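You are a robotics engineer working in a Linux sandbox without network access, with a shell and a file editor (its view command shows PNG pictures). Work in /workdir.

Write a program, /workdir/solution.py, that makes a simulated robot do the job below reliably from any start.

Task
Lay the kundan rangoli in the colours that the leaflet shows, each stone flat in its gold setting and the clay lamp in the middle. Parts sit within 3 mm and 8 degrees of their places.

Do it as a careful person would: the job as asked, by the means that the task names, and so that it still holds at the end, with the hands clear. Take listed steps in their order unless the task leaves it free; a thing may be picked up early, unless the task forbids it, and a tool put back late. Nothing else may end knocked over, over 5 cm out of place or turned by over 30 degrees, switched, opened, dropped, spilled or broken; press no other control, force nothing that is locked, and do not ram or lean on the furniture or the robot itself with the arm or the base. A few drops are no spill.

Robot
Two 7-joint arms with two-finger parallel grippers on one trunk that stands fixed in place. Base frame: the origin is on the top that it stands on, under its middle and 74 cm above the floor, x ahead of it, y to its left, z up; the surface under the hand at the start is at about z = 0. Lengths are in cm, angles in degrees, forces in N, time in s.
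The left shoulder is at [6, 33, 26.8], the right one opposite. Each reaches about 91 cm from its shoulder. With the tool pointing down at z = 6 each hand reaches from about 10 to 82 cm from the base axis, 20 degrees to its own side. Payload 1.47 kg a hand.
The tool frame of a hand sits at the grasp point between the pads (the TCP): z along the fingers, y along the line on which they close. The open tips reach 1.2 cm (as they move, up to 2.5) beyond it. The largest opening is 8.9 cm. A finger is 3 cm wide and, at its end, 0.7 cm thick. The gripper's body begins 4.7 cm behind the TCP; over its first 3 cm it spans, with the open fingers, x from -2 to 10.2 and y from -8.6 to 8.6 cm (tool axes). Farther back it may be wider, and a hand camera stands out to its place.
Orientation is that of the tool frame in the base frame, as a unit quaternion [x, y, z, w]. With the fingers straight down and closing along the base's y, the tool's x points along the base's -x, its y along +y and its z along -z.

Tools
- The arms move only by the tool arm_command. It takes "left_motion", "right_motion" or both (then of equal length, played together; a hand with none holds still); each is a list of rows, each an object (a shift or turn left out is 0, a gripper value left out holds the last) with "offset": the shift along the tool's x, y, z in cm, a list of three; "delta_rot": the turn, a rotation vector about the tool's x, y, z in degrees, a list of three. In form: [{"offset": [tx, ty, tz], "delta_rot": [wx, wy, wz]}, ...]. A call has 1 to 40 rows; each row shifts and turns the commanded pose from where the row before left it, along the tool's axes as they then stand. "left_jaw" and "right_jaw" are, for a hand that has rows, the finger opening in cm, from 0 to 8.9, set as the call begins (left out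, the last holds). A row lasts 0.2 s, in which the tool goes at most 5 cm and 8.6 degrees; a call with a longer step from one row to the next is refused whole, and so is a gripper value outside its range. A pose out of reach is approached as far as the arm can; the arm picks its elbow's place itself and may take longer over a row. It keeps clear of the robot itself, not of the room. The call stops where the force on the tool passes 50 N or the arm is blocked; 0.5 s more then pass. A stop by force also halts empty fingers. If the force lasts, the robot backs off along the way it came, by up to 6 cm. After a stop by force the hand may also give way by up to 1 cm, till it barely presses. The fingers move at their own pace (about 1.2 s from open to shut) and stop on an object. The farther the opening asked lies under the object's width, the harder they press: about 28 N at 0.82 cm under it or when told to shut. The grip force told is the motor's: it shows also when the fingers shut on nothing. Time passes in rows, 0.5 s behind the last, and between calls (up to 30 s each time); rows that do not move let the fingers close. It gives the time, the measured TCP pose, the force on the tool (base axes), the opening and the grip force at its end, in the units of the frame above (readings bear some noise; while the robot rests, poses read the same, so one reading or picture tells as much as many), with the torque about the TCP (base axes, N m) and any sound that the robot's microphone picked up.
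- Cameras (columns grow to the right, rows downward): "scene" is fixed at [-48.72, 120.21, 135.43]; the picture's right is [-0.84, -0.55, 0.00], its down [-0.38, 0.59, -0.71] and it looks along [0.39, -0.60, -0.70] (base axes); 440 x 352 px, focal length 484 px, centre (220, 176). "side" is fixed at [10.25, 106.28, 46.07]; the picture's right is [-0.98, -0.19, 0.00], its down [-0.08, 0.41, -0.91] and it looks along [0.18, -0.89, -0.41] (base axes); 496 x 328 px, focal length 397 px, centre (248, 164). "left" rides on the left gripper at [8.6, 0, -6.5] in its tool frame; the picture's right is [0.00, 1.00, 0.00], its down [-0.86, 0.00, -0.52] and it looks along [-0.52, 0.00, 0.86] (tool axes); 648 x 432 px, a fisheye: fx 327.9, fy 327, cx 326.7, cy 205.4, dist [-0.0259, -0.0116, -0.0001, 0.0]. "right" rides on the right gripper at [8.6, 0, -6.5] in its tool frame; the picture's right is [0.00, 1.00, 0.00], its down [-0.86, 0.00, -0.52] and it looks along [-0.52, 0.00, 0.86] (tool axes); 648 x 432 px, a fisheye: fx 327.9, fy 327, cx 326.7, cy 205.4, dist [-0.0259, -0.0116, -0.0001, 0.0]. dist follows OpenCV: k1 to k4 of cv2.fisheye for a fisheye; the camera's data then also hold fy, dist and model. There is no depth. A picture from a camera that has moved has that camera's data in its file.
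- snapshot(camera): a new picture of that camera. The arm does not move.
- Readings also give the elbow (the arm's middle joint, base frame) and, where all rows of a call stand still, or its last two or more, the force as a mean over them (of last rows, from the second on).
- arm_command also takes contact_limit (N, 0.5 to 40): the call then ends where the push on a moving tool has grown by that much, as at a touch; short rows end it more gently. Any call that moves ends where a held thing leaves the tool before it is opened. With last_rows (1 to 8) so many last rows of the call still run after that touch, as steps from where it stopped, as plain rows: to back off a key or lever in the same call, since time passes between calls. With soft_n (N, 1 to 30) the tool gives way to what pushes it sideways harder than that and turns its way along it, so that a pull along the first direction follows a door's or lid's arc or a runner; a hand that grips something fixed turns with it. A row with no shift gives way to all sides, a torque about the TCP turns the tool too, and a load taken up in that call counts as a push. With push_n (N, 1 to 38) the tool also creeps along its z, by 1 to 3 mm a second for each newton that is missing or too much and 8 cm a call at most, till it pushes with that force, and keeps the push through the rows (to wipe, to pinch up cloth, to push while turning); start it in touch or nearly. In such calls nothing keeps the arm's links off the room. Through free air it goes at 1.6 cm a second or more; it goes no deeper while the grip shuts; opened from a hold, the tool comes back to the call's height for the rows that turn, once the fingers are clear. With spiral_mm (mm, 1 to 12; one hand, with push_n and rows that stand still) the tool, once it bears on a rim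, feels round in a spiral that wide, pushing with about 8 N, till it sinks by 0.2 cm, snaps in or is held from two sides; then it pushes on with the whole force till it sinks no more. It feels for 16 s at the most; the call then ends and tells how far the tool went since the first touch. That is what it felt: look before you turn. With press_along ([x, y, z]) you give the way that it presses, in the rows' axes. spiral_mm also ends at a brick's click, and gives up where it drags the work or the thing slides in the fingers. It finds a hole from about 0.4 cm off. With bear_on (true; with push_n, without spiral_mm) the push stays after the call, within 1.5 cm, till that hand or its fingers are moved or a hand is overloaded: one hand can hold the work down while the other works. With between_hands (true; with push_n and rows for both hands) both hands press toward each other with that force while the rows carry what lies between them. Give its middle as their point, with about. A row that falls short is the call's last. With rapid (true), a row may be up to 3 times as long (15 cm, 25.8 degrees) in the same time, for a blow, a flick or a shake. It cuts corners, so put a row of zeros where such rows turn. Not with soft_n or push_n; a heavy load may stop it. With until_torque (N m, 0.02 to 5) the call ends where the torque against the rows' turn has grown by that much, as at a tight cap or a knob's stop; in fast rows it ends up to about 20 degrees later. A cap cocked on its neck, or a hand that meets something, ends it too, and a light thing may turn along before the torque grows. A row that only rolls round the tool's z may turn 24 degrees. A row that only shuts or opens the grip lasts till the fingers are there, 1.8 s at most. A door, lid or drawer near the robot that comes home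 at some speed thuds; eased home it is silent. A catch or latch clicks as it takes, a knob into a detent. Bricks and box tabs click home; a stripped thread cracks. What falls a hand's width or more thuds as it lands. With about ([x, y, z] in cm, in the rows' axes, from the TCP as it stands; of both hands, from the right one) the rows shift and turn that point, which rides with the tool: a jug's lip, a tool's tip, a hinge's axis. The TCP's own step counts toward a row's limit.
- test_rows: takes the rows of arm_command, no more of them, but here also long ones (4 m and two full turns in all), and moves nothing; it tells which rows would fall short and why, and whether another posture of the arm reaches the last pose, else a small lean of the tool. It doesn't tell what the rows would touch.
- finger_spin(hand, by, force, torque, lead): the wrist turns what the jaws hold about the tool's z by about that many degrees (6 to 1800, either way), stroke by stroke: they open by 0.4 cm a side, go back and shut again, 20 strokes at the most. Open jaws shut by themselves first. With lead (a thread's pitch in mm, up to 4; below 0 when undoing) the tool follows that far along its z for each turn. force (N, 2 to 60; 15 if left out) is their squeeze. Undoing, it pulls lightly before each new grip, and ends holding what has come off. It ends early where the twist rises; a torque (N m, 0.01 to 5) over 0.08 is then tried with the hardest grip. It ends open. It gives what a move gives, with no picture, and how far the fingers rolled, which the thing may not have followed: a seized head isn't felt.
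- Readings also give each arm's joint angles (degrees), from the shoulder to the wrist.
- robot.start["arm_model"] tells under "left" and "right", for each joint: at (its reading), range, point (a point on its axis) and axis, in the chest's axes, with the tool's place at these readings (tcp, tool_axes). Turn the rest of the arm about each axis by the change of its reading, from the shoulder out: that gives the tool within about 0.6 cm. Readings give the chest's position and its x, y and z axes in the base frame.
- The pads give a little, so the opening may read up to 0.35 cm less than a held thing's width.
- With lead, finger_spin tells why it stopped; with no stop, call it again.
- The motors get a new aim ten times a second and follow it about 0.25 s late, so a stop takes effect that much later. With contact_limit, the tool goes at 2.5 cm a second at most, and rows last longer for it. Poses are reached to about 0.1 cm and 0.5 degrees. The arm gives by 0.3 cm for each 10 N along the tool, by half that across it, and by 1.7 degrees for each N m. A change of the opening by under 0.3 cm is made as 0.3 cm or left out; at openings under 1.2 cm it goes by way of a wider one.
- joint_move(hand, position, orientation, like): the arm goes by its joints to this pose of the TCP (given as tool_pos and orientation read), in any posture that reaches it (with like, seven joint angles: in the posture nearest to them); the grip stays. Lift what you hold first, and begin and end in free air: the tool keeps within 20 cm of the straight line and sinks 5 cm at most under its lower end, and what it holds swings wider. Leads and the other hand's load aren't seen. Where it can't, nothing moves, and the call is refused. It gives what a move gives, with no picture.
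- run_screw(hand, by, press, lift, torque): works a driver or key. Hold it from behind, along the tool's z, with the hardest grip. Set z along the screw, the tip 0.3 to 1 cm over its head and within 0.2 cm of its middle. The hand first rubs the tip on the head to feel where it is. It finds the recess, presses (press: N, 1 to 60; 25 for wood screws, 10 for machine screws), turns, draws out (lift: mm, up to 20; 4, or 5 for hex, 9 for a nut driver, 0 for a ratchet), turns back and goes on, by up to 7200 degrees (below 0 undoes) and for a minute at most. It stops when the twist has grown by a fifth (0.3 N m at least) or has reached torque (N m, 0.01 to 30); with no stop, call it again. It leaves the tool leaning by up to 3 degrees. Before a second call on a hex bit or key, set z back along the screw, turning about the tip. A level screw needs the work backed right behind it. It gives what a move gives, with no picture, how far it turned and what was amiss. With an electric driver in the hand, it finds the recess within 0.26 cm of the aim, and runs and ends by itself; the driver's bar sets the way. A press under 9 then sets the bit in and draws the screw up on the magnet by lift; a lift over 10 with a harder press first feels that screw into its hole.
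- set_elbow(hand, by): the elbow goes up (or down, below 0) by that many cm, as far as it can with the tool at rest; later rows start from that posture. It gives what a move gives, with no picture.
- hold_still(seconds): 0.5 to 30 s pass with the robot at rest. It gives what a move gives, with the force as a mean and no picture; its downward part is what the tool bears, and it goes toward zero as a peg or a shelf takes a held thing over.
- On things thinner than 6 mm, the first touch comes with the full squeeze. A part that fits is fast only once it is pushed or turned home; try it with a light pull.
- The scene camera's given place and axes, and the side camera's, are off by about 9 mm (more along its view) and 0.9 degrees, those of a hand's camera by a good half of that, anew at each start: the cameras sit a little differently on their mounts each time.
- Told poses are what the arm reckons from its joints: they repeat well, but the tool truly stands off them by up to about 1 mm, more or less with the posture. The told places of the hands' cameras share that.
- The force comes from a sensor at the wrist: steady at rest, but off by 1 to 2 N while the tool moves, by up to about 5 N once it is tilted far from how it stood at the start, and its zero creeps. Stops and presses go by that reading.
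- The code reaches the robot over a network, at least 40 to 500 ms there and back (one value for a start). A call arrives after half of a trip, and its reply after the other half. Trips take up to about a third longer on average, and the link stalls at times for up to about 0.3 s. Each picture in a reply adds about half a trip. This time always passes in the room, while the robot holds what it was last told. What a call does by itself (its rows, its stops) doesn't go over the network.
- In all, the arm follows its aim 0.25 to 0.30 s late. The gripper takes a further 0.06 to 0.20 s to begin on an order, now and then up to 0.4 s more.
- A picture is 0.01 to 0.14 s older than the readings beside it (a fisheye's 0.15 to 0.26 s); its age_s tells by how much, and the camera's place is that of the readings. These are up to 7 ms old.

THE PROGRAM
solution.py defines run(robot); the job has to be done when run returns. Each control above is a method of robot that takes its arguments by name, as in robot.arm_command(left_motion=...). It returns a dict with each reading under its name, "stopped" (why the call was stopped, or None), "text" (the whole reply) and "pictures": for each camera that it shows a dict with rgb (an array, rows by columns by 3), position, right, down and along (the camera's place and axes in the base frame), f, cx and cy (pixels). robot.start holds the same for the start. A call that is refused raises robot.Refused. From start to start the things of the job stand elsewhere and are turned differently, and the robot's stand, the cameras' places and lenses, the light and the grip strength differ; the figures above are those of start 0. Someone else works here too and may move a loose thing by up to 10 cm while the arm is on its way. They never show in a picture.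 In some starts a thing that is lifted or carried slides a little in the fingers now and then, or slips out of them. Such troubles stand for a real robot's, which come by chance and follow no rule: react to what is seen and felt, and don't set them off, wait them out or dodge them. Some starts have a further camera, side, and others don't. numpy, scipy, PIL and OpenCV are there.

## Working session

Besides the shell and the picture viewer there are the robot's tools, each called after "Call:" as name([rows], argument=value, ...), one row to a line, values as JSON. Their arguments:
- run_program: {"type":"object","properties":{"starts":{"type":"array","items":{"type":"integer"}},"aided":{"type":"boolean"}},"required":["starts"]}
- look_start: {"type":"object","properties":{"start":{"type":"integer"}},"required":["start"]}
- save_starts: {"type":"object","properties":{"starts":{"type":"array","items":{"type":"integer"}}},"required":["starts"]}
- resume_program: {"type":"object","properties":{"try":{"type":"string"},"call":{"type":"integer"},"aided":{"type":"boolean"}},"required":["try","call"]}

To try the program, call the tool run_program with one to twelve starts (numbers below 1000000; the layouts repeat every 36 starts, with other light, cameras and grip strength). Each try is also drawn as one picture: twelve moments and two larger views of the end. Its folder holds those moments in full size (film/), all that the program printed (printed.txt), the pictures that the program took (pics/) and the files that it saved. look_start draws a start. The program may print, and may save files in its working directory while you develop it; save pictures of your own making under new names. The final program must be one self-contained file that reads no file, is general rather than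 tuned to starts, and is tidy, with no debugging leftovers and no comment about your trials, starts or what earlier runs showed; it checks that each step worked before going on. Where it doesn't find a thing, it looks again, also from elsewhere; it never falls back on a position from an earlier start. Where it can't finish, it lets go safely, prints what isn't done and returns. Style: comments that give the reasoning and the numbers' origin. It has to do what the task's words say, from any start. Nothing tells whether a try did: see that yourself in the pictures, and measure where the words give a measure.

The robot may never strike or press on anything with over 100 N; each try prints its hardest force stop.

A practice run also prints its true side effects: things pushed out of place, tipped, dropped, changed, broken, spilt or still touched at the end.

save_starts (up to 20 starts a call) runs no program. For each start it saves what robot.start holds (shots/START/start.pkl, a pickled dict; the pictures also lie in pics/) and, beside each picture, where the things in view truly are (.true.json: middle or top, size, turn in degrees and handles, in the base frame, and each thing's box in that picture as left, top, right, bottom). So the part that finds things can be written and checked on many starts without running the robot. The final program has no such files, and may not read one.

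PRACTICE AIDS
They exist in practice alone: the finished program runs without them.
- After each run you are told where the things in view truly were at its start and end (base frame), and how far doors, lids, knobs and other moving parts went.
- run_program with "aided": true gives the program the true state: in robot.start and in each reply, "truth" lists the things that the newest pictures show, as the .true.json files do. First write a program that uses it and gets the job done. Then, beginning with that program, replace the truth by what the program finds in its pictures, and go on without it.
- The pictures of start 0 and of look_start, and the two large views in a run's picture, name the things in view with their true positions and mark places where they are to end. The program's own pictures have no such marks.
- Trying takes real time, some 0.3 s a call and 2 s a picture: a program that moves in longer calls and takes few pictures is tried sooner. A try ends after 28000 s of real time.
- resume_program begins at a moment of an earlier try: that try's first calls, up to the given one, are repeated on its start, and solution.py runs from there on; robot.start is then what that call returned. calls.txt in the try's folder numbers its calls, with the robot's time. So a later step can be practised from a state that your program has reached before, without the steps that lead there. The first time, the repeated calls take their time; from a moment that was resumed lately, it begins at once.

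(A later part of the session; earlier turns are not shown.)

```bash
cd /workdir && cat src/p1_kin* src/p2_room*
```

```text
"""Lays the kundan rangoli.

First both hand cameras are calibrated on the plate's dots, each setting's colour is read off the
leaflet, and the table is looked over. Then, in the leaflet's order (lamp, drops, diamonds,
octagons), each part is measured from close by, taken by two parallel walls, lined up over its
setting in a picture that shows both, and lowered till it touches the plate. A part that lies
askew or is hard to get at is first put down on the open mat. Each step is checked by sight, by
touch or by the fingers' opening; after a setback, the part is looked for and taken anew.

Lengths are in cm, angles in degrees, forces in N. Poses are 4 x 4 matrices, in the base frame
unless said otherwise. Costs only rank choices; one unit is about one degree of needless lean.
"""
import time
from collections import namedtuple
from functools import cache, cached_property
from itertools import islice, product

import cv2
import numpy as np
from scipy.spatial import ConvexHull
from scipy.spatial.transform import Rotation

HANDS = ("left", "right")
UP = np.array([0.0, 0.0, 1.0])


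def other_than(hand):
    return HANDS[1 - HANDS.index(hand)]


def unit(v):
    v = np.asarray(v, float)
    return v / np.linalg.norm(v, axis=-1, keepdims=True)


def turn(axis, degrees):
    """Rotation matrices about the x, y or z axis; degrees may be an array."""
    a = np.radians(np.asarray(degrees, float))
    i = "xyz".index(axis)
    j, k = (i + 1) % 3, (i + 2) % 3
    R = np.zeros(a.shape + (3, 3))
    R[..., i, i] = 1
    R[..., j, j] = R[..., k, k] = np.cos(a)
    R[..., k, j] = np.sin(a)
    R[..., j, k] = -np.sin(a)
    return R


def frame(R=np.eye(3), p=(0, 0, 0)):
    """4 x 4 poses from rotations and places; either may be a stack."""
    R, p = np.asarray(R, float), np.asarray(p, float)
    T = np.zeros(np.broadcast_shapes(R.shape[:-2], p.shape[:-1]) + (4, 4))
    T[..., :3, :3], T[..., :3, 3], T[..., 3, 3] = R, p, 1
    return T


def inverse(T):
    R = np.swapaxes(T[..., :3, :3], -1, -2)
    return frame(R, -(R @ T[..., :3, 3:])[..., 0])


def carry(T, points):
    """Points (n, 3) given in the frames T, in the frame that T is given in."""
    return points @ np.swapaxes(T[..., :3, :3], -1, -2) + T[..., None, :3, 3]


def shifted(T, by):
    T = np.array(T)
    T[..., :3, 3] += by
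    return T


def twist(x):
    """Pose from a shift (cm) and a rotation vector (degrees)."""
    return frame(Rotation.from_rotvec(x[3:6], degrees=True).as_matrix(), x[:3])


def angle_of(R):
    return np.degrees(np.arccos(np.clip((np.trace(R[..., :3, :3], axis1=-2, axis2=-1) - 1) / 2, -1, 1)))


def tilt_of(T):
    return np.degrees(np.arccos(np.clip(T[..., 2, 2], -1, 1)))


def wrap(degrees, period=360.0):
    return (degrees + period / 2) % period - period / 2


def pointing_down(p, yaw=0.0, pitch=0.0):
    """Tool pose with the fingers down. At yaw 0 the camera is on the robot's side; a positive
    pitch raises the camera and turns its view toward the vertical."""
    return frame(turn("z", yaw) @ np.diag([-1.0, 1, -1]) @ turn("y", pitch), p)


# ---------------------------------------------------------------------------------------------
# Kinematics. The figures are arm_model's, turned back to all joints at zero (arm straight up),
# from the right shoulder. The left arm is the right one's mirror image at equal readings.
# ---------------------------------------------------------------------------------------------
SHOULDER = np.array([6.0, -33.0, 26.8])
ELBOW = np.array([5.25, 0, 29.3])
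WRIST = np.array([-2.5, 0, 63.55])
FLANGE = np.array([-10.1, 0, 73.25])
TOOL_AT_ZERO = frame(np.diag([-1.0, -1, 1]), [-10.1, 0, 88.23])
PIVOTS = [np.zeros(3)] * 3 + [ELBOW, WRIST, WRIST, FLANGE]
# Joint 6 is kept to one side of straight: through there, joint_move often finds no way.
Q_MIN = np.array([-175.0, -116, -175, -3, -175, 5, -175])
Q_MAX = np.array([175.0, 118, 175, 181, 175, 178, 175])
MIRROR = np.diag([1.0, -1, 1, 1])


def mirrored(hand, T):
    return MIRROR @ T @ MIRROR if hand == "left" else T


def joint_frame(j, degrees):
    R = turn("zy"[j % 2], degrees)
    return frame(R, PIVOTS[j] - R @ PIVOTS[j])


def link_frames(q):
    """Frames of the right arm's column, its seven links and its tool, for readings (..., 7)."""
    q = np.asarray(q, float)
    frames = [frame(p=np.broadcast_to(SHOULDER, q.shape[:-1] + (3,)))]
    for j in range(7):
        frames.append(frames[-1] @ joint_frame(j, q[..., j]))
    return frames + [frames[-1] @ TOOL_AT_ZERO]


def tool_pose(hand, q):
    return mirrored(hand, link_frames(q)[-1])


def postures(hand, poses, step=10.0):
    """Joint angles that reach the tool poses (n, 4, 4), and the index of the pose of each.

    The last joint is stepped through its range. That fixes the wrist; its distance from the
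    shoulder fixes the elbow, and the arm's swivel follows from joints 5 and 6 being square."""
    q7 = np.arange(-170.0, 170.1, step)
    link6 = (mirrored(hand, poses) @ inverse(TOOL_AT_ZERO))[:, None] @ joint_frame(6, -q7)
    index = np.repeat(np.arange(len(poses)), len(q7))
    q7, link6 = np.tile(q7, len(poses)), link6.reshape(-1, 4, 4)
    reach = link6[:, :3, :3] @ WRIST + link6[:, :3, 3] - SHOULDER
    upper, fore = np.linalg.norm(ELBOW), np.linalg.norm(WRIST - ELBOW)
    bend = ((reach ** 2).sum(1) - upper ** 2 - fore ** 2) / (2 * upper * fore)
    straight = np.arctan2(ELBOW[0], ELBOW[2]) - np.arctan2(*(WRIST - ELBOW)[::2])
    q4 = np.degrees(np.arccos(np.clip(bend, -1, 1)) + straight)
    R4 = turn("y", q4)
    line, line0 = unit(reach), unit(ELBOW + R4 @ (WRIST - ELBOW))
    square0 = np.cross([0, 1.0, 0], line0)
    axis6 = link6[:, :3, 1]
    along = (axis6 * line).sum(1)
    across = np.sqrt(np.maximum(1 - along ** 2, 1e-9))
    e1 = (axis6 - along[:, None] * line) / across[:, None]
    cos = -along * (R4[:, :, 2] * line0).sum(1) / (across * (R4[:, :, 2] * square0).sum(1))
    exists = (np.abs(bend) < 1) & (np.abs(cos) < 1)
    sin = np.sqrt(np.maximum(1 - cos ** 2, 0))
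    found = []
    for swivel in (1, -1):
        square = cos[:, None] * e1 + swivel * sin[:, None] * np.cross(line, e1)
        R3 = (np.stack([line, square, np.cross(line, square)], 2)
              @ np.stack([line0, square0, np.cross(line0, square0)], 1))
        R56 = np.swapaxes(R3 @ R4, 1, 2) @ link6[:, :3, :3]
        q5 = np.degrees(np.arctan2(-R56[:, 0, 1], R56[:, 1, 1]))
        q6 = np.degrees(np.arctan2(-R56[:, 2, 0], R56[:, 2, 2]))
        for s in (1, -1):
            q1 = np.degrees(np.arctan2(s * R3[:, 1, 2], s * R3[:, 0, 2]))
            q3 = np.degrees(np.arctan2(s * R3[:, 2, 1], -s * R3[:, 2, 0]))
            found.append(np.stack([q1, s * tilt_of(R3), q3, q4, q5, q6, q7], 1))
    q = np.concatenate(found)
    keep = np.tile(exists, 4) & (joint_slack(q) > 0)
    return q[keep], np.tile(index, 4)[keep]


def joint_slack(q):
    return np.minimum(q - Q_MIN, Q_MAX - q).min(-1)


def follow(hand, q, poses):
    """Where the joints (n, 7) go when the tool moves on to poses close by with the least joint
    motion, as it does under arm_command. Also returns how far (cm) each pose is missed."""
    goal, q = mirrored(hand, poses), np.array(q, float)
    lever = 20.0  # cm of miss that one radian of turn counts for
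    for _ in range(7):
        frames = link_frames(q)
        tool = frames[-1]
        spin = Rotation.from_matrix(goal[..., :3, :3] @ np.swapaxes(tool[..., :3, :3], -1, -2))
        miss = np.concatenate([goal[..., :3, 3] - tool[..., :3, 3], lever * spin.as_rotvec()], -1)
        size = np.linalg.norm(miss, axis=-1)
        if size.max() < 0.02:
            break
        columns = []
        for j in range(7):
            axis = frames[j][..., :3, 2 - j % 2]
            arm = tool[..., :3, 3] - carry(frames[j], PIVOTS[j][None])[..., 0, :]
            columns.append(np.concatenate([np.cross(axis, arm), lever * axis], -1))
        J = np.stack(columns, -1)
        Jt = np.swapaxes(J, -1, -2)
        miss *= np.minimum(1, 4 / np.maximum(size, 1e-9))[..., None]
        q += np.degrees(Jt @ np.linalg.solve(J @ Jt + 0.3 * np.eye(6), miss[..., None]))[..., 0]
    return q, size


# ---------------------------------------------------------------------------------------------
# Shapes of the robot and the room, as balls and distance functions. The robot keeps clear only
# of itself, and the wall on the right is within reach of the elbow.
# ---------------------------------------------------------------------------------------------
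def balls(capsules, spacing=0.8):
    """Rows (x, y, z, radius) along capsules (end, end, radius), spaced by a share of the radius."""
    rows = []
    for a, b, r in capsules:
        n = int(np.ceil(np.linalg.norm(np.subtract(b, a)) / (spacing * r))) + 1
        rows += [(*p, r) for p in np.linspace(a, b, n)]
    return np.array(rows)


# Outlines of the links as the cameras show them, in the frame of the arm straight up.
LINK_BALLS = [balls(c) for c in (
    [((0, 0, -24), (0, 0, -12), 4.7), ((-7, -1.5, -24), (-7, 1.5, -24), 2.0), ((0, 0, -25), (0, 0, -25), 6.3),
     ((0, 0, -20), (0, 0, -20), 5.8), ((0, 0, -16), (0, 0, -16), 5.2)],
    [((0, 0, -8.5), (0, 0, 0), 4.7), ((0, 3.5, 0), (0, 6, 0), 4.8)],
    [((0, 8.5, 0), (0, 8.5, 12), 4.8), ((0, 5, 12), (0, 0, 12), 4.8), ((0, 0, 15), (0, 0, 18), 4.5)],
    [((1.5, 0, 21), (5.25, 0, 29.3), 4.5), ((5.25, -3, 29.3), (5.25, -6, 29.3), 4.4)],
    [((5.25, -8, 29.3), (-2.5, -8, 39), 4.3), ((-2.5, -4, 39), (-2.5, 0, 39.5), 4.4),
     ((-2.5, 0, 43), (-2.5, 0, 46), 4.1)],
    [((-2.5, 0, 49), (-2.5, 0, 51), 4.0), ((-2.5, -3, 54), (-2.5, -6.5, 63.55), 3.7)],
    [((-2.5, -3.5, 63.55), (-2.5, 2, 63.55), 4.0), ((-6, 0, 63.55), (-6, 0, 63.55), 4.0),
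     ((-10.1, 0, 62), (-10.1, 0, 71), 4.1)],
)]
LINK_OF_BALL = np.concatenate([[k] * len(b) for k, b in enumerate(LINK_BALLS)])
LINK_RADII = np.concatenate([b[:, 3] for b in LINK_BALLS])
# The camera mast between the arms: foot, bracket, pole.
MAST_BALLS = balls([((0, 0, 0), (0, 0, 5), 4.5), ((6, 0, 10), (-8, 0, 10), 3.0),
                    ((0, 0, 12), (-17, 0, 80), 2.5), ((-12, 0, 92), (0, 0, 100), 7.0)])
# What the robot's own check adds to the gripper, opposite the camera.
BACK_OF_HAND = balls([((-4.2, 0, -7), (-4.2, 0, -14), 3.0)])
WIDEST = 8.9
FINGER_WIDTH = 3.0


def tip_reach(opening):
    """How far the finger tips stand beyond the TCP: they swing on 5.5 cm links."""
    return 2.5 - 5.5 + np.sqrt(5.5 ** 2 - (opening / 2 - 0.9) ** 2)


@cache
def body_balls(opening):
    """The gripper behind its fingers, in the tool frame: wrist, housing, camera and knuckles."""
    parts = [((0, 0, -10), (0, 0, -15), 4.2), ((0, -4, -16), (0, 4, -16), 1.8),
             ((-4.2, 0, -9), (-4.2, 0, -12), 1.8), ((0, -3.5, -7), (0, 3.5, -7), 2.3),
             ((9.3, 0, -7.8), (9.3, 0, -7.8), 2.3), ((8, 0, -9), (3.7, 0, -12), 1.1)]
    for s in (1, -1):
        knuckle = (0, s * (4.8 + opening / 3), -3.45 - 0.35 * opening)
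        parts += [((0, s * (opening / 2 + 1.3), tip_reach(opening) - 5.2), knuckle, 1.3),
                  (knuckle, (0, s * 4.5, -9), 1.3)]
    return balls(parts, 1.0)


def finger_points(opening):
    """Points on the last 3 cm of both fingers, which thicken from 0.7 cm at their ends."""
    across = np.linspace(-FINGER_WIDTH / 2, FINGER_WIDTH / 2, 7)
    return np.array([(x, s * (opening / 2 + out), tip_reach(opening) - up) for x in across for s in (1, -1)
                     for out, up in ((0, 0), (0.7, 0), (0, 1), (0.85, 1), (1.0, 2), (1.15, 3))])


def hand_balls(opening):
    y, z = opening / 2, tip_reach(opening)
    fingers = [((x, s * (y + 0.4), z - 0.6), (x, s * (y + 0.7), z - 4), 0.9) for x in (-0.9, 0.9) for s in (1, -1)]
    return np.vstack([body_balls(opening), balls(fingers, 1.3)])


def arm_points(hand, q):
    """Centres of the link balls, and the tool's pose, in the base frame."""
    frames = link_frames(q)
    points = np.concatenate([carry(T, b[:, :3]) for T, b in zip(frames, LINK_BALLS)], -2)
    return points * ([1, -1, 1] if hand == "left" else 1), mirrored(hand, frames[-1])


def gaps(points, radii, others, other_radii):
    """Smallest gap from each ball (..., n) to the other balls (..., m)."""
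    square = ((points ** 2).sum(-1)[..., None] + (others ** 2).sum(-1)[..., None, :]
              - 2 * points @ np.swapaxes(others, -1, -2))
    return (np.sqrt(np.maximum(square, 0)) - other_radii).min(-1) - radii


def outside(excess):
    """Distance to a box or wedge, from the distances to its faces (last axis)."""
    return np.linalg.norm(np.maximum(excess, 0), axis=-1) + np.minimum(excess.max(-1), 0)


def to_cylinder(P, centre, radius, top):
    return outside(np.stack([np.linalg.norm(P[..., :2] - centre, axis=-1) - radius, P[..., 2] - top], -1))


def to_columns(P):
    return to_cylinder(np.abs(P), np.abs(SHOULDER[:2]), 4.7, SHOULDER[2])


def to_feet(tools, opening):
    """How far the finger tips are from a bulge round each column's foot, which the robot keeps
    them out of (mapped with test_rows to 0.4 cm)."""
    P = carry(tools, np.array([[0, s * (opening / 2 + 0.35), tip_reach(opening) - 1.0] for s in (1, -1)]))
    x, y, z = P[..., 0] - np.clip(P[..., 0], 3.5, 7.65), np.abs(P[..., 1]) - 33.0, P[..., 2] - 5.6
    return np.sqrt(x * x + y * y + z * z).min(-1) - 8.6


# Measured by touch and with the calibrated hand cameras.
LEAFLET_SLOPE = np.radians(60.0)
LEAFLET_SIZE = (42.0, 29.7)  # A3
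MAT_TOP = 0.9
PLATE_TOP, PLATE_RADIUS = 1.86, 14.5
RIM_HEIGHT = 0.3  # of the gold settings


class Room:
    """The plate and what stands round it, all square to the robot's base. The offsets from the
    plate tell where to look, and what to keep clear of until measure_room and read_leaflet have
    found where things are."""

    def __init__(self, plate):
        self.plate = plate
        x, y = plate[:2, 3]
        self.right_wall, self.front_wall = y - 69.0, x + 38.5
        self.leaflet_foot = np.array([x + 18.4, y])  # the middle of the sheet's lower edge
        self.mat = [x - 15.5, x + 16.5, y - 41.0, y + 41.0]  # x from, x to, y from, y to

    def to_walls(self, P):
        return np.minimum(P[..., 1] - self.right_wall, self.front_wall - P[..., 0])

    def to_leaflet(self, P):
        """The sheet and the prop behind it, taken as one wedge up to the wall."""
        x, y, z = P[..., 0] - self.leaflet_foot[0], P[..., 1] - self.leaflet_foot[1], P[..., 2]
        face = np.maximum(z * np.cos(LEAFLET_SLOPE) - x * np.sin(LEAFLET_SLOPE),
                          z - LEAFLET_SIZE[1] * np.sin(LEAFLET_SLOPE) - 0.5)
        return outside(np.stack([face, np.abs(y) - LEAFLET_SIZE[0] / 2], -1))

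    def to_mat(self, P):
        x0, x1, y0, y1 = self.mat
        return outside(np.stack([np.abs(P[..., 0] - (x0 + x1) / 2) - (x1 - x0) / 2,
                                 np.abs(P[..., 1] - (y0 + y1) / 2) - (y1 - y0) / 2,
                                 P[..., 2] - MAT_TOP], -1))

    def to_ground(self, P, rims=RIM_HEIGHT):
        """Distance to whatever a part can lie on: table, mat, plate and the arms' flanges."""
        return np.minimum.reduce([
            P[..., 2], self.to_mat(P), to_cylinder(P, self.plate[:2, 3], PLATE_RADIUS, PLATE_TOP + rims),
            to_cylinder(np.abs(P), np.abs(SHOULDER[:2]), 6.3, 1.2)])

    def level_at(self, place):
        """Height of the ground under a point."""
        if np.linalg.norm(place[:2] - self.plate[:2, 3]) < PLATE_RADIUS:
            return PLATE_TOP
        return MAT_TOP if self.to_mat(place * [1, 1, 0]) < 0 else 0.0

    def on_table(self, place):
        """The table ends 7 cm behind the robot's middle and 60 cm to the left of the plate's."""
        return place[0] > -7.5 and place[1] < self.plate[1, 3] + 62 and self.to_walls(place) > 0

    def in_sight(self, eyes, target, margin=2.0):
        """Whether neither the leaflet nor the mast nor an arm's column hides the target."""
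        P = np.linspace(eyes, np.broadcast_to(target, eyes.shape), 40, axis=-2)
        clear = np.minimum.reduce([self.to_leaflet(P), gaps(P, 0, MAST_BALLS[:, :3], MAST_BALLS[:, 3]), to_columns(P)])
        return clear.min(-1) > np.clip(clear[..., -1] - 0.3, 0, margin)


OVER_PARTS = 6.5  # 1.8 cm over the highest thing, the lamp's wick on the plate


class Space:
    """Clearance of one arm while the other stands still. Each figure has its safety margin taken
    off, so that anything over 0 is free. load: a ball round what the hand holds, or None."""

    def __init__(self, room, hand, other_q, opening, load=None):
        self.room, self.hand, self.opening = room, hand, opening
        self.gripper = hand_balls(opening) if load is None else np.vstack([hand_balls(opening), load])
        self.hull = np.vstack([body_balls(opening), BACK_OF_HAND])
        points, tool = arm_points(other_than(hand), other_q)
        wide = hand_balls(WIDEST)
        self.others = np.vstack([points, carry(tool, wide[:, :3])])
        self.other_radii = np.concatenate([LINK_RADII, wide[:, 3]])

    def headroom(self, tools):
        """How far the whole hand is over whatever lies on the table."""
        return (carry(tools, self.gripper[:, :3])[..., 2] - self.gripper[:, 3]).min(-1) - OVER_PARTS

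    def way_down(self, tools):
        """Chains (..., 3, 4, 4) that come down on the tool poses from over all parts: first along
        the fingers, which keeps clear of tall things, and then as steeply as they fit. The steep
        bit is higher than a stone, except under the bulge of a column's foot."""
        across, ahead = tools[..., :3, 1], tools[..., :3, 2]
        up = UP - across * across[..., 2:]
        lack = np.maximum(0.8 - self.headroom(tools), 0)[..., None]
        steep = np.where(to_feet(tools, self.opening) < 1.6, 0.4, 2.8)[..., None]
        near = shifted(tools, up * np.minimum(lack, steep) / np.maximum(up[..., 2:], 0.4))
        far = shifted(near, ahead * np.maximum(lack - steep, 0) / np.minimum(ahead[..., 2:], -0.4))
        return np.stack([far, near, tools], -3)

    def of_hand(self, tools):
        """The margins go by how well each thing is known: the walls to 1 cm, the leaflet to 3 mm."""
        P, r = carry(tools, self.gripper[:, :3]), self.gripper[:, 3]
        room = np.minimum.reduce([
            self.room.to_walls(P) - r - 2.0, self.room.to_leaflet(P) - r - 0.7,
            gaps(P, r, MAST_BALLS[:, :3], MAST_BALLS[:, 3]) - 0.7, to_columns(P) - r - 1.5,
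            gaps(P, r, self.others, self.other_radii) - 1.5]).min(-1)
        return np.minimum(room, to_feet(tools, self.opening) - 0.15)

    def of_arm(self, q):
        points, tools = arm_points(self.hand, q)

        def links(first, last):
            pick = (LINK_OF_BALL >= first) & (LINK_OF_BALL <= last)
            return points[..., pick, :], LINK_RADII[pick]
        P, r = links(1, 6)
        hand = carry(tools, self.hull[:, :3]), self.hull[:, 3]
        distances = [self.room.to_walls(P) - r - 3.0, self.room.to_leaflet(P) - r - 2.0,
                     P[..., 2] - r - OVER_PARTS, gaps(P, r, MAST_BALLS[:, :3], MAST_BALLS[:, 3]) - 2.0,
                     gaps(P, r, self.others, self.other_radii) - 3.0,
                     # Much nearer to itself than this, the arm refuses to go (by test_rows).
                     gaps(*links(5, 6), *links(0, 2)) - 3.2, gaps(*links(4, 4), *links(0, 1)) - 0.5,
                     gaps(*hand, *links(0, 1)) - 2.1, gaps(*hand, *links(2, 4)) - 1.2]
        return np.minimum(np.concatenate(distances, -1).min(-1), self.of_hand(tools))

    def passable(self, a, b, floor):
        q = np.linspace(a, b, int((np.abs(b - a) * JOINT_LEVERS).sum() / 170) + 3)  # steps of 3 cm
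        return self.headroom(tool_pose(self.hand, q)).min() >= 0 and self.of_arm(q).min() >= floor

    def route(self, start, goal, rng):
        """Postures to go through, straight, or over a raised middle, or by two trees grown together."""
        # An end that is itself inside a margin may be left or reached at that clearance.
        floor = min(0.0, self.of_arm(np.array([start, goal])).min() - 0.2)
        if self.passable(start, goal, floor):
            return [goal]
        for lift in (2, 5, 10, 18):
            middle = (start + goal) / 2
            ends = tool_pose(self.hand, np.array([start, goal]))
            over = tool_pose(self.hand, middle)
            over[2, 3] = ends[:, 2, 3].mean() + lift
            middle = follow(self.hand, middle, over)[0]
            if joint_slack(middle) > 5 and self.passable(start, middle, floor) and self.passable(middle, goal, floor):
                return [middle, goal]
        trees = [[[start]], [[goal]]]
        for attempt in range(600):
            grown, other = trees[attempt % 2], trees[1 - attempt % 2]
            spread = 8 + attempt / 5
            aim = start + rng.random() * (goal - start) + rng.normal(0, spread, 7)
            branch = min(grown, key=lambda path: effort(path[-1], aim))
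            step = branch[-1] + (aim - branch[-1]) * min(1, 60 / effort(branch[-1], aim))
            step = np.clip(step, Q_MIN + 8, Q_MAX - 8)
            if not self.passable(branch[-1], step, floor):
                continue
            grown.append(branch + [step])
            meeting = min(other, key=lambda path: effort(path[-1], step))
            if self.passable(step, meeting[-1], floor):
                path = grown[-1] + meeting[::-1]
                return self.shortened(path if attempt % 2 == 0 else path[::-1], floor)
        return None

    def shortened(self, path, floor):
        kept, i = [], 0
        while i < len(path) - 1:
            i = next(j for j in range(len(path) - 1, i, -1)
                     if j == i + 1 or self.passable(path[i], path[j], floor))
            kept.append(path[i])
        return kept


# How far (cm) each joint is from the farthest thing that it swings, roughly.
JOINT_LEVERS = np.array([60.0, 60, 50, 50, 28, 28, 10])


def effort(a, b):
    return np.sqrt((((b - a) * JOINT_LEVERS / 60) ** 2).sum(-1))


def awkwardness(q):
    """Cost of a posture: best with the elbow up and bent, the wrist straight and no joint near its end."""
    return (25 * (1 - np.cos(np.radians(q[..., 1]))) + np.abs(q[..., 2]) / 8 + np.abs(q[..., 4]) / 8
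            + np.maximum(55 - q[..., 3], 0) / 2 + 2 * np.maximum(15 - joint_slack(q), 0))
```

```bash
cd /workdir && cat dev/hooks.py | head -120; cat runs/037_start358/printed.txt; sed -n 395,500p runs/037_start358/calls.txt | cut -c1-200; ls runs/037_start358 runs/037_start358/film
```

```text
# ================= development hooks (never in the final file) =================
import pickle as _pk, traceback as _tb, functools as _ft
np.set_printoptions(suppress=True, precision=2, linewidth=200)
_S = dict(n=0, clock=0.0, truth=None, t0=time.time(), job=None, log=[], sb=0)
_F = open('log.txt', 'w')
_LIMIT = 1000
_GAINS = [1]
class _Abort(BaseException): pass
def _p(*a): print('[%4d %4.0f]' % (_S['n'], _S['clock']), *[str(x).replace('\n', ' ') for x in a], flush=True, file=_F)
def _pp(sh, T): return '%s tilt %.1f yaw %.1f' % (centre_of(sh, T), tilt_of(T), np.degrees(np.arctan2(T[1, 0], T[0, 0])))
class _R:
    def __init__(s, r):
        s.r = r; s.start = r.start; s.Refused = r.Refused
        k = int(abs(sum(r.start['left_tool_pos']) + sum(r.start['right_tool_pos'])) * 100)
        s.gain = 1 if (r.start['pictures']['left']['rgb'][..., 0] > 251).mean() > .08 else _GAINS[k % len(_GAINS)]
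        _S['gain'] = s.gain; s.rng = np.random.default_rng(k)
    def __getattr__(s, k):
        f = getattr(s.r, k)
        def g(**kw):
            _S['n'] += 1
            if _S['n'] > _LIMIT: raise _Abort()
            q0 = _S['job'].arms.joints(kw['hand']) if k == 'joint_move' else None
            try: rep = f(**kw)
            except s.Refused as e:
                _p('    REFUSED', k, str(e)[:50], q0, np.array(kw.get('like', [])).round()); raise
            if s.gain != 1:
                for p in (rep.get('pictures') or {}).values():
                    p['rgb'] = np.clip(p['rgb'] * s.gain + (s.gain < 1) * s.rng.normal(0, 2, p['rgb'].shape), 0, 255).astype(np.uint8)
            _S['clock'] = rep.get('clock', _S['clock'])
            if rep.get('truth'): _S['truth'] = rep['truth']
            txt = rep.get('text', '')
            if k in ('arm_command', 'joint_move'):
                h = kw.get('hand') or ('left' if 'left_motion' in kw else 'right')
                extra = [l[:90] for l in txt.splitlines() if any(w in l.lower() for w in ('leant', 'sound', 'thud', 'heard', 'short'))]
                dev = ''
                if k == 'joint_move':
                    q = np.array(rep[h + '_joint angles']); d = np.abs(q - kw['like']).max()
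                    dev = 'OFF %.0f %s %s %s' % (d, q0.round(), np.round(kw['like']), q.round()) if d > 10 else ''
                    _S['log'].append(('move', _S['n'], h, q0, np.array(kw['like']), q))
                if rep['stopped'] or extra or dev or kw.get('contact_limit') or (h + '_jaw') in kw:
                    _p('   ', k, h, 'at', np.array(rep[h + '_tool_pos']), 'w', rep[h + '_grip_width'], 'F', rep[h + '_wrist_force'], 'STOP:' + str(rep['stopped'])[8:70] if rep['stopped'] else '', extra or '', dev)
            return rep
        return g
def _truth(place):
    t = _S['truth']
    if not t: return ''
    t = t['things'] if isinstance(t, dict) else t
    if not t: return ''
    e = min(t, key=lambda e: np.linalg.norm(np.array(e.get('centre', [99] * 3)) - place))
    d = place - np.array(e.get('centre', [99] * 3))
    return 'TRUE d=%s yaw %s tilt %s' % (d, e.get('yaw'), e.get('tilt')) if np.linalg.norm(d) < 2 else ''
def _wrap(owner, name, before=None, after=None):
    f = getattr(owner, name) if owner else globals()[name]
    @_ft.wraps(f)
    def g(*a, **k):
        if before: before(*a, **k)
        c = time.process_time(); r = f(*a, **k)
        if after: after(r, time.process_time() - c, *a, **k)
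        return r
    setattr(owner, name, g) if owner else globals().__setitem__(name, g)
def _look(r, dt, s, hand):
    r.n = _S['n']; r.hand = hand; _S['view'] = r
    _S['log'].append(('view', r.n, hand, r.tool, s.lens[hand].fix.copy(), s.lens[hand].grey.copy(), s.opening(hand)))
    if _S.get('goal') is not None:
        d = _S['goal'][:3, :3].T @ (r.tool[:3, 3] - _S['goal'][:3, 3])
        _p('  touch', r.n, 'height %.2f' % (r.tool[2, 3] - _S['goal'][2, 3]), 'xy', d[:2], 'turn', Rotation.from_matrix(_S['goal'][:3, :3].T @ r.tool[:3, :3]).as_rotvec(degrees=True))
_wrap(Arms, 'look', after=_look)
_wrap(Job, 'lower', before=lambda s, v, g: _S.update(goal=g), after=lambda *a: _S.update(goal=None))
_wrap(Job, 'calibrate_hand', after=lambda r, dt, s, h: _p('calibrated', h, s.arms.lens[h].fix, s.arms.lens[h].grey, 'plate', s.room.plate[:3, 3], 'yaw %.2f' % np.degrees(np.arctan2(s.room.plate[1, 0], s.room.plate[0, 0]))))
_wrap(Job, 'prepare', after=lambda r, dt, s: (_S.update(ready=1), _p('room', np.array(s.room.mat), '%.1f %.1f' % (s.room.right_wall, s.room.front_wall), s.room.leaflet_foot, ''.join(x.tint[0] for x in s.settings)), _p('  parts', len(s.parts), ''.join(sorted(x.tint[0] for x in s.parts))), [_p('  part', x.tint, x.place, x.sightings, '%.0f' % x.seen_from) for x in s.parts]))
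_wrap(Job, 'handle', before=lambda s, p, t: _p('== handle', p, p.place, 'setbacks', p.setbacks, 'seen', p.sightings, t))
_wrap(None, 'lying_pose', after=lambda r, dt, vs, tint, g, room, props: (_S['log'].append(('lying', _S['n'], [v.n for v in vs], tint, _S['near'], r)), _p('  lying', _S['how'], tint, [v.n for v in vs], None if r[0] is None else _pp(SHAPE_OF[tint], r[0]), 'face', r[1], 'score %.2f' % r[2], 'props %d' % len(props), 'cpu %.1f' % dt, '' if r[0] is None else _truth(centre_of(SHAPE_OF[tint], r[0])))))
_wrap(None, 'hull_guesses', before=lambda v, t, near, *a: _S.update(near=near, how='hull'))
_wrap(None, 'stencil_guesses', before=lambda v, t, near, *a: _S.update(near=near, how='STENCIL'))
_wrap(Job, 'plan_grasp', after=lambda r, dt, s, p, t: _p('  grasp NONE') if r is None else _p('  grasp', r[0], 'straight' if r[3] else 'ASIDE', 'tool', r[1].tool[:3, 3], 'tilt %.0f' % (180 - tilt_of(r[1].tool)), 'open %.1f' % r[1].opening, 'cost %.0f' % r[1].cost, 'q', r[2].round(), 'cpu %.1f' % dt))
def _fit(r, dt, *a, **k): _S['fit'] = r
_wrap(None, 'fit_outline', after=_fit)
_wrap(Job, 'refit', after=lambda r, dt, s, p, vs: _p('  refit', vs[-1].n, _pp(p.shape, p.pose), 'score %.2f' % _S['fit'][1], _truth(p.place)))
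def _held(r, dt, v, tint, held, spread):
    sh = SHAPE_OF[tint]
    _S['log'].append(('held', v.n, tint, held, r[0], r[1]))
    _p('  held', v.n, 'd', r[0][:3], 'pitch %.1f' % r[0][4], 'score %.2f' % r[1], _truth(centre_of(sh, v.tool @ held)))
_wrap(None, 'slide_in_hand', after=_held)
def _seated(r, dt, s, part, v):
    T, sc = _S['fit']; seat = _S['plate'] @ inverse(s.room.plate) @ part.pose
    _S['log'].append(('seat', v.n, part.tint, seat, T, sc))
    _p('  seated' if r else '  DOUBT', v.n, part, part.setting.direction, 'off', T[:3, 3] - seat[:3, 3], 'turn %.1f' % angle_of(inverse(seat) @ T), 'score %.2f' % sc, _truth(part.place))
_wrap(Job, 'looks_seated', after=_seated)
_wrap(Job, 'check_seat', before=lambda s, p: _p('  check seat', p))
_wrap(Job, 'inspect', before=lambda s: _p('== inspect'))
_wrap(Job, 'find_plate_again', before=lambda s: _p('== find plate again'))
_wrap(Part, '__init__', after=lambda r, dt, s, *a: _S.get('ready') and _p('  new part', s, s.place, '%.0f' % s.seen_from))
_wrap(Job, 'gone', after=lambda r, dt, s, p, v: r and _p('  gone', p, p.place))
def _plate(r, dt, v, plate, *a, **k):
    if _S.get('pv') != v.n: _p('  plate', v.n, None if r is None else r[:3, 3] - plate[:3, 3])
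    _S.update(plate=r, pv=v.n)
_wrap(None, 'plate_in_view', after=_plate)
_wrap(Job, 'put_aside', before=lambda s: _p('  put aside'))
_wrap(Job, 'set_down', before=lambda s, g: _p('  set down', _pp(s.held.shape, g @ s.gripped), 'tool', g[:3, 3], 'tilt %.0f' % (180 - tilt_of(g))))
_wrap(Job, 'push', before=lambda s, p: _p('  PUSH', p, p.place), after=lambda r, dt, s, p: _p('  pushed', r, p.place, 'cpu %.1f' % dt))
_wrap(Job, 'search', before=lambda s, t, a: _p('  search', t))
_wrap(Setback, '__init__', before=lambda s, *a: (_S.update(goal=None, sb=_S['sb'] + 1), _p('  !! SETBACK', *a, '(fit %.2f)' % _S.get('fit', (0, 0))[1])))
_wrap(Job, '__init__', after=lambda r, dt, s, robot: _S.update(job=s))
_run = run
def run(robot):
    import builtins
    globals()['print'] = lambda *a, **k: None if a[:1] == ('Setback:',) else builtins.print(*a, **k)
    try: _run(_R(robot))
    except BaseException: _tb.print_exc(file=__import__('sys').stdout, limit=-4); _tb.print_exc(file=_F)
    j = _S['job']
    _p('END', 'laid', len(j.laid()), 'loose', [(p.tint, p.place) for p in j.parts if not p.setting])
    print('gain', _S['gain'], 'laid', len(j.laid()), 'setbacks', _S['sb'], 'calls', _S['n'], 'real %.0f' % (time.time() - _S['t0']))
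    _pk.dump(dict(log=_S['log'], plate=j.room.plate, room=vars(j.room), gain=_S['gain']), open('log.pkl', 'wb'))
Setback: the blue diamond is not where it was measured
Setback: the blue diamond is no longer where it was
Setback: the arm did not arrive: stopped (right hand): the arm was blocked (upper arm on something outside); the commanded pose is now the measured one
395 832.5 s joint_move
396 832.9 s snapshot
397 835.6 s joint_move
398 836.0 s snapshot
399 840.8 s arm_command
400 841.1 s snapshot
401 845.4 s arm_command
402 846.8 s joint_move
403 847.3 s snapshot
404 850.5 s arm_command
405 850.8 s snapshot
406 853.6 s arm_command
407 854.0 s snapshot
408 857.5 s arm_command
409 857.9 s snapshot
410 861.7 s arm_command
411 862.0 s snapshot
412 867.9 s joint_move
413 868.2 s snapshot
414 873.8 s joint_move
415 874.1 s snapshot
416 881.2 s joint_move
417 881.5 s snapshot
418 886.5 s arm_command
419 886.9 s snapshot
420 891.3 s arm_command
421 895.5 s joint_move
422 899.1 s joint_move
423 899.5 s snapshot
424 906.8 s arm_command
425 910.8 s arm_command
426 913.8 s joint_move
427 916.6 s joint_move
428 916.9 s snapshot
429 920.0 s joint_move
430 920.3 s snapshot
431 922.8 s joint_move
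432 923.1 s snapshot
433 927.5 s arm_command
434 927.9 s snapshot
435 931.8 s arm_command
436 937.1 s joint_move
437 937.5 s snapshot
438 940.6 s arm_command
439 940.9 s snapshot
440 944.0 s arm_command
441 944.4 s snapshot
442 946.9 s arm_command
443 947.2 s snapshot
444 950.7 s arm_command
445 951.1 s snapshot
446 954.9 s arm_command
447 955.2 s snapshot
448 957.2 s joint_move
449 957.5 s snapshot
450 962.6 s joint_move
451 962.9 s snapshot
452 966.5 s joint_move
453 966.9 s snapshot
454 971.3 s arm_command
455 971.6 s snapshot
456 975.6 s arm_command
457 979.3 s joint_move
458 979.6 s snapshot
459 982.7 s arm_command
460 983.0 s snapshot
461 987.0 s arm_command
462 987.3 s snapshot
463 991.1 s arm_command
464 991.4 s snapshot
465 993.7 s joint_move
466 994.1 s snapshot
467 998.3 s joint_move
468 998.6 s snapshot
469 1001.3 s joint_move
470 1001.6 s snapshot
471 1006.1 s joint_move
472 1006.5 s snapshot
473 1011.3 s arm_command
474 1011.6 s snapshot
475 1015.9 s arm_command
476 1019.2 s joint_move
477 1021.9 s joint_move
478 1022.2 s snapshot
479 1029.6 s arm_command
480 1033.6 s arm_command
481 1036.0 s joint_move
482 1038.3 s joint_move
483 1038.7 s snapshot
484 1041.7 s joint_move
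485 1042.1 s snapshot
486 1044.0 s joint_move
487 1044.4 s snapshot
488 1048.8 s arm_command
489 1049.1 s snapshot
490 1053.2 s arm_command
491 1055.7 s joint_move
492 1056.0 s snapshot
493 1059.1 s arm_command
494 1059.5 s snapshot
495 1062.0 s arm_command
496 1062.4 s snapshot
497 1065.0 s arm_command
498 1065.3 s snapshot
499 1067.9 s arm_command
500 1068.2 s snapshot
runs/037_start358:
cal.pkl
calls.txt
film
film.png
pics
printed.txt
solution.py

runs/037_start358/film:
00_0s.png
01_43s.png
02_88s.png
03_135s.png
04_190s.png
05_273s.png
06_346s.png
07_486s.png
08_677s.png
09_841s.png
10_987s.png
11_1098s.png
```

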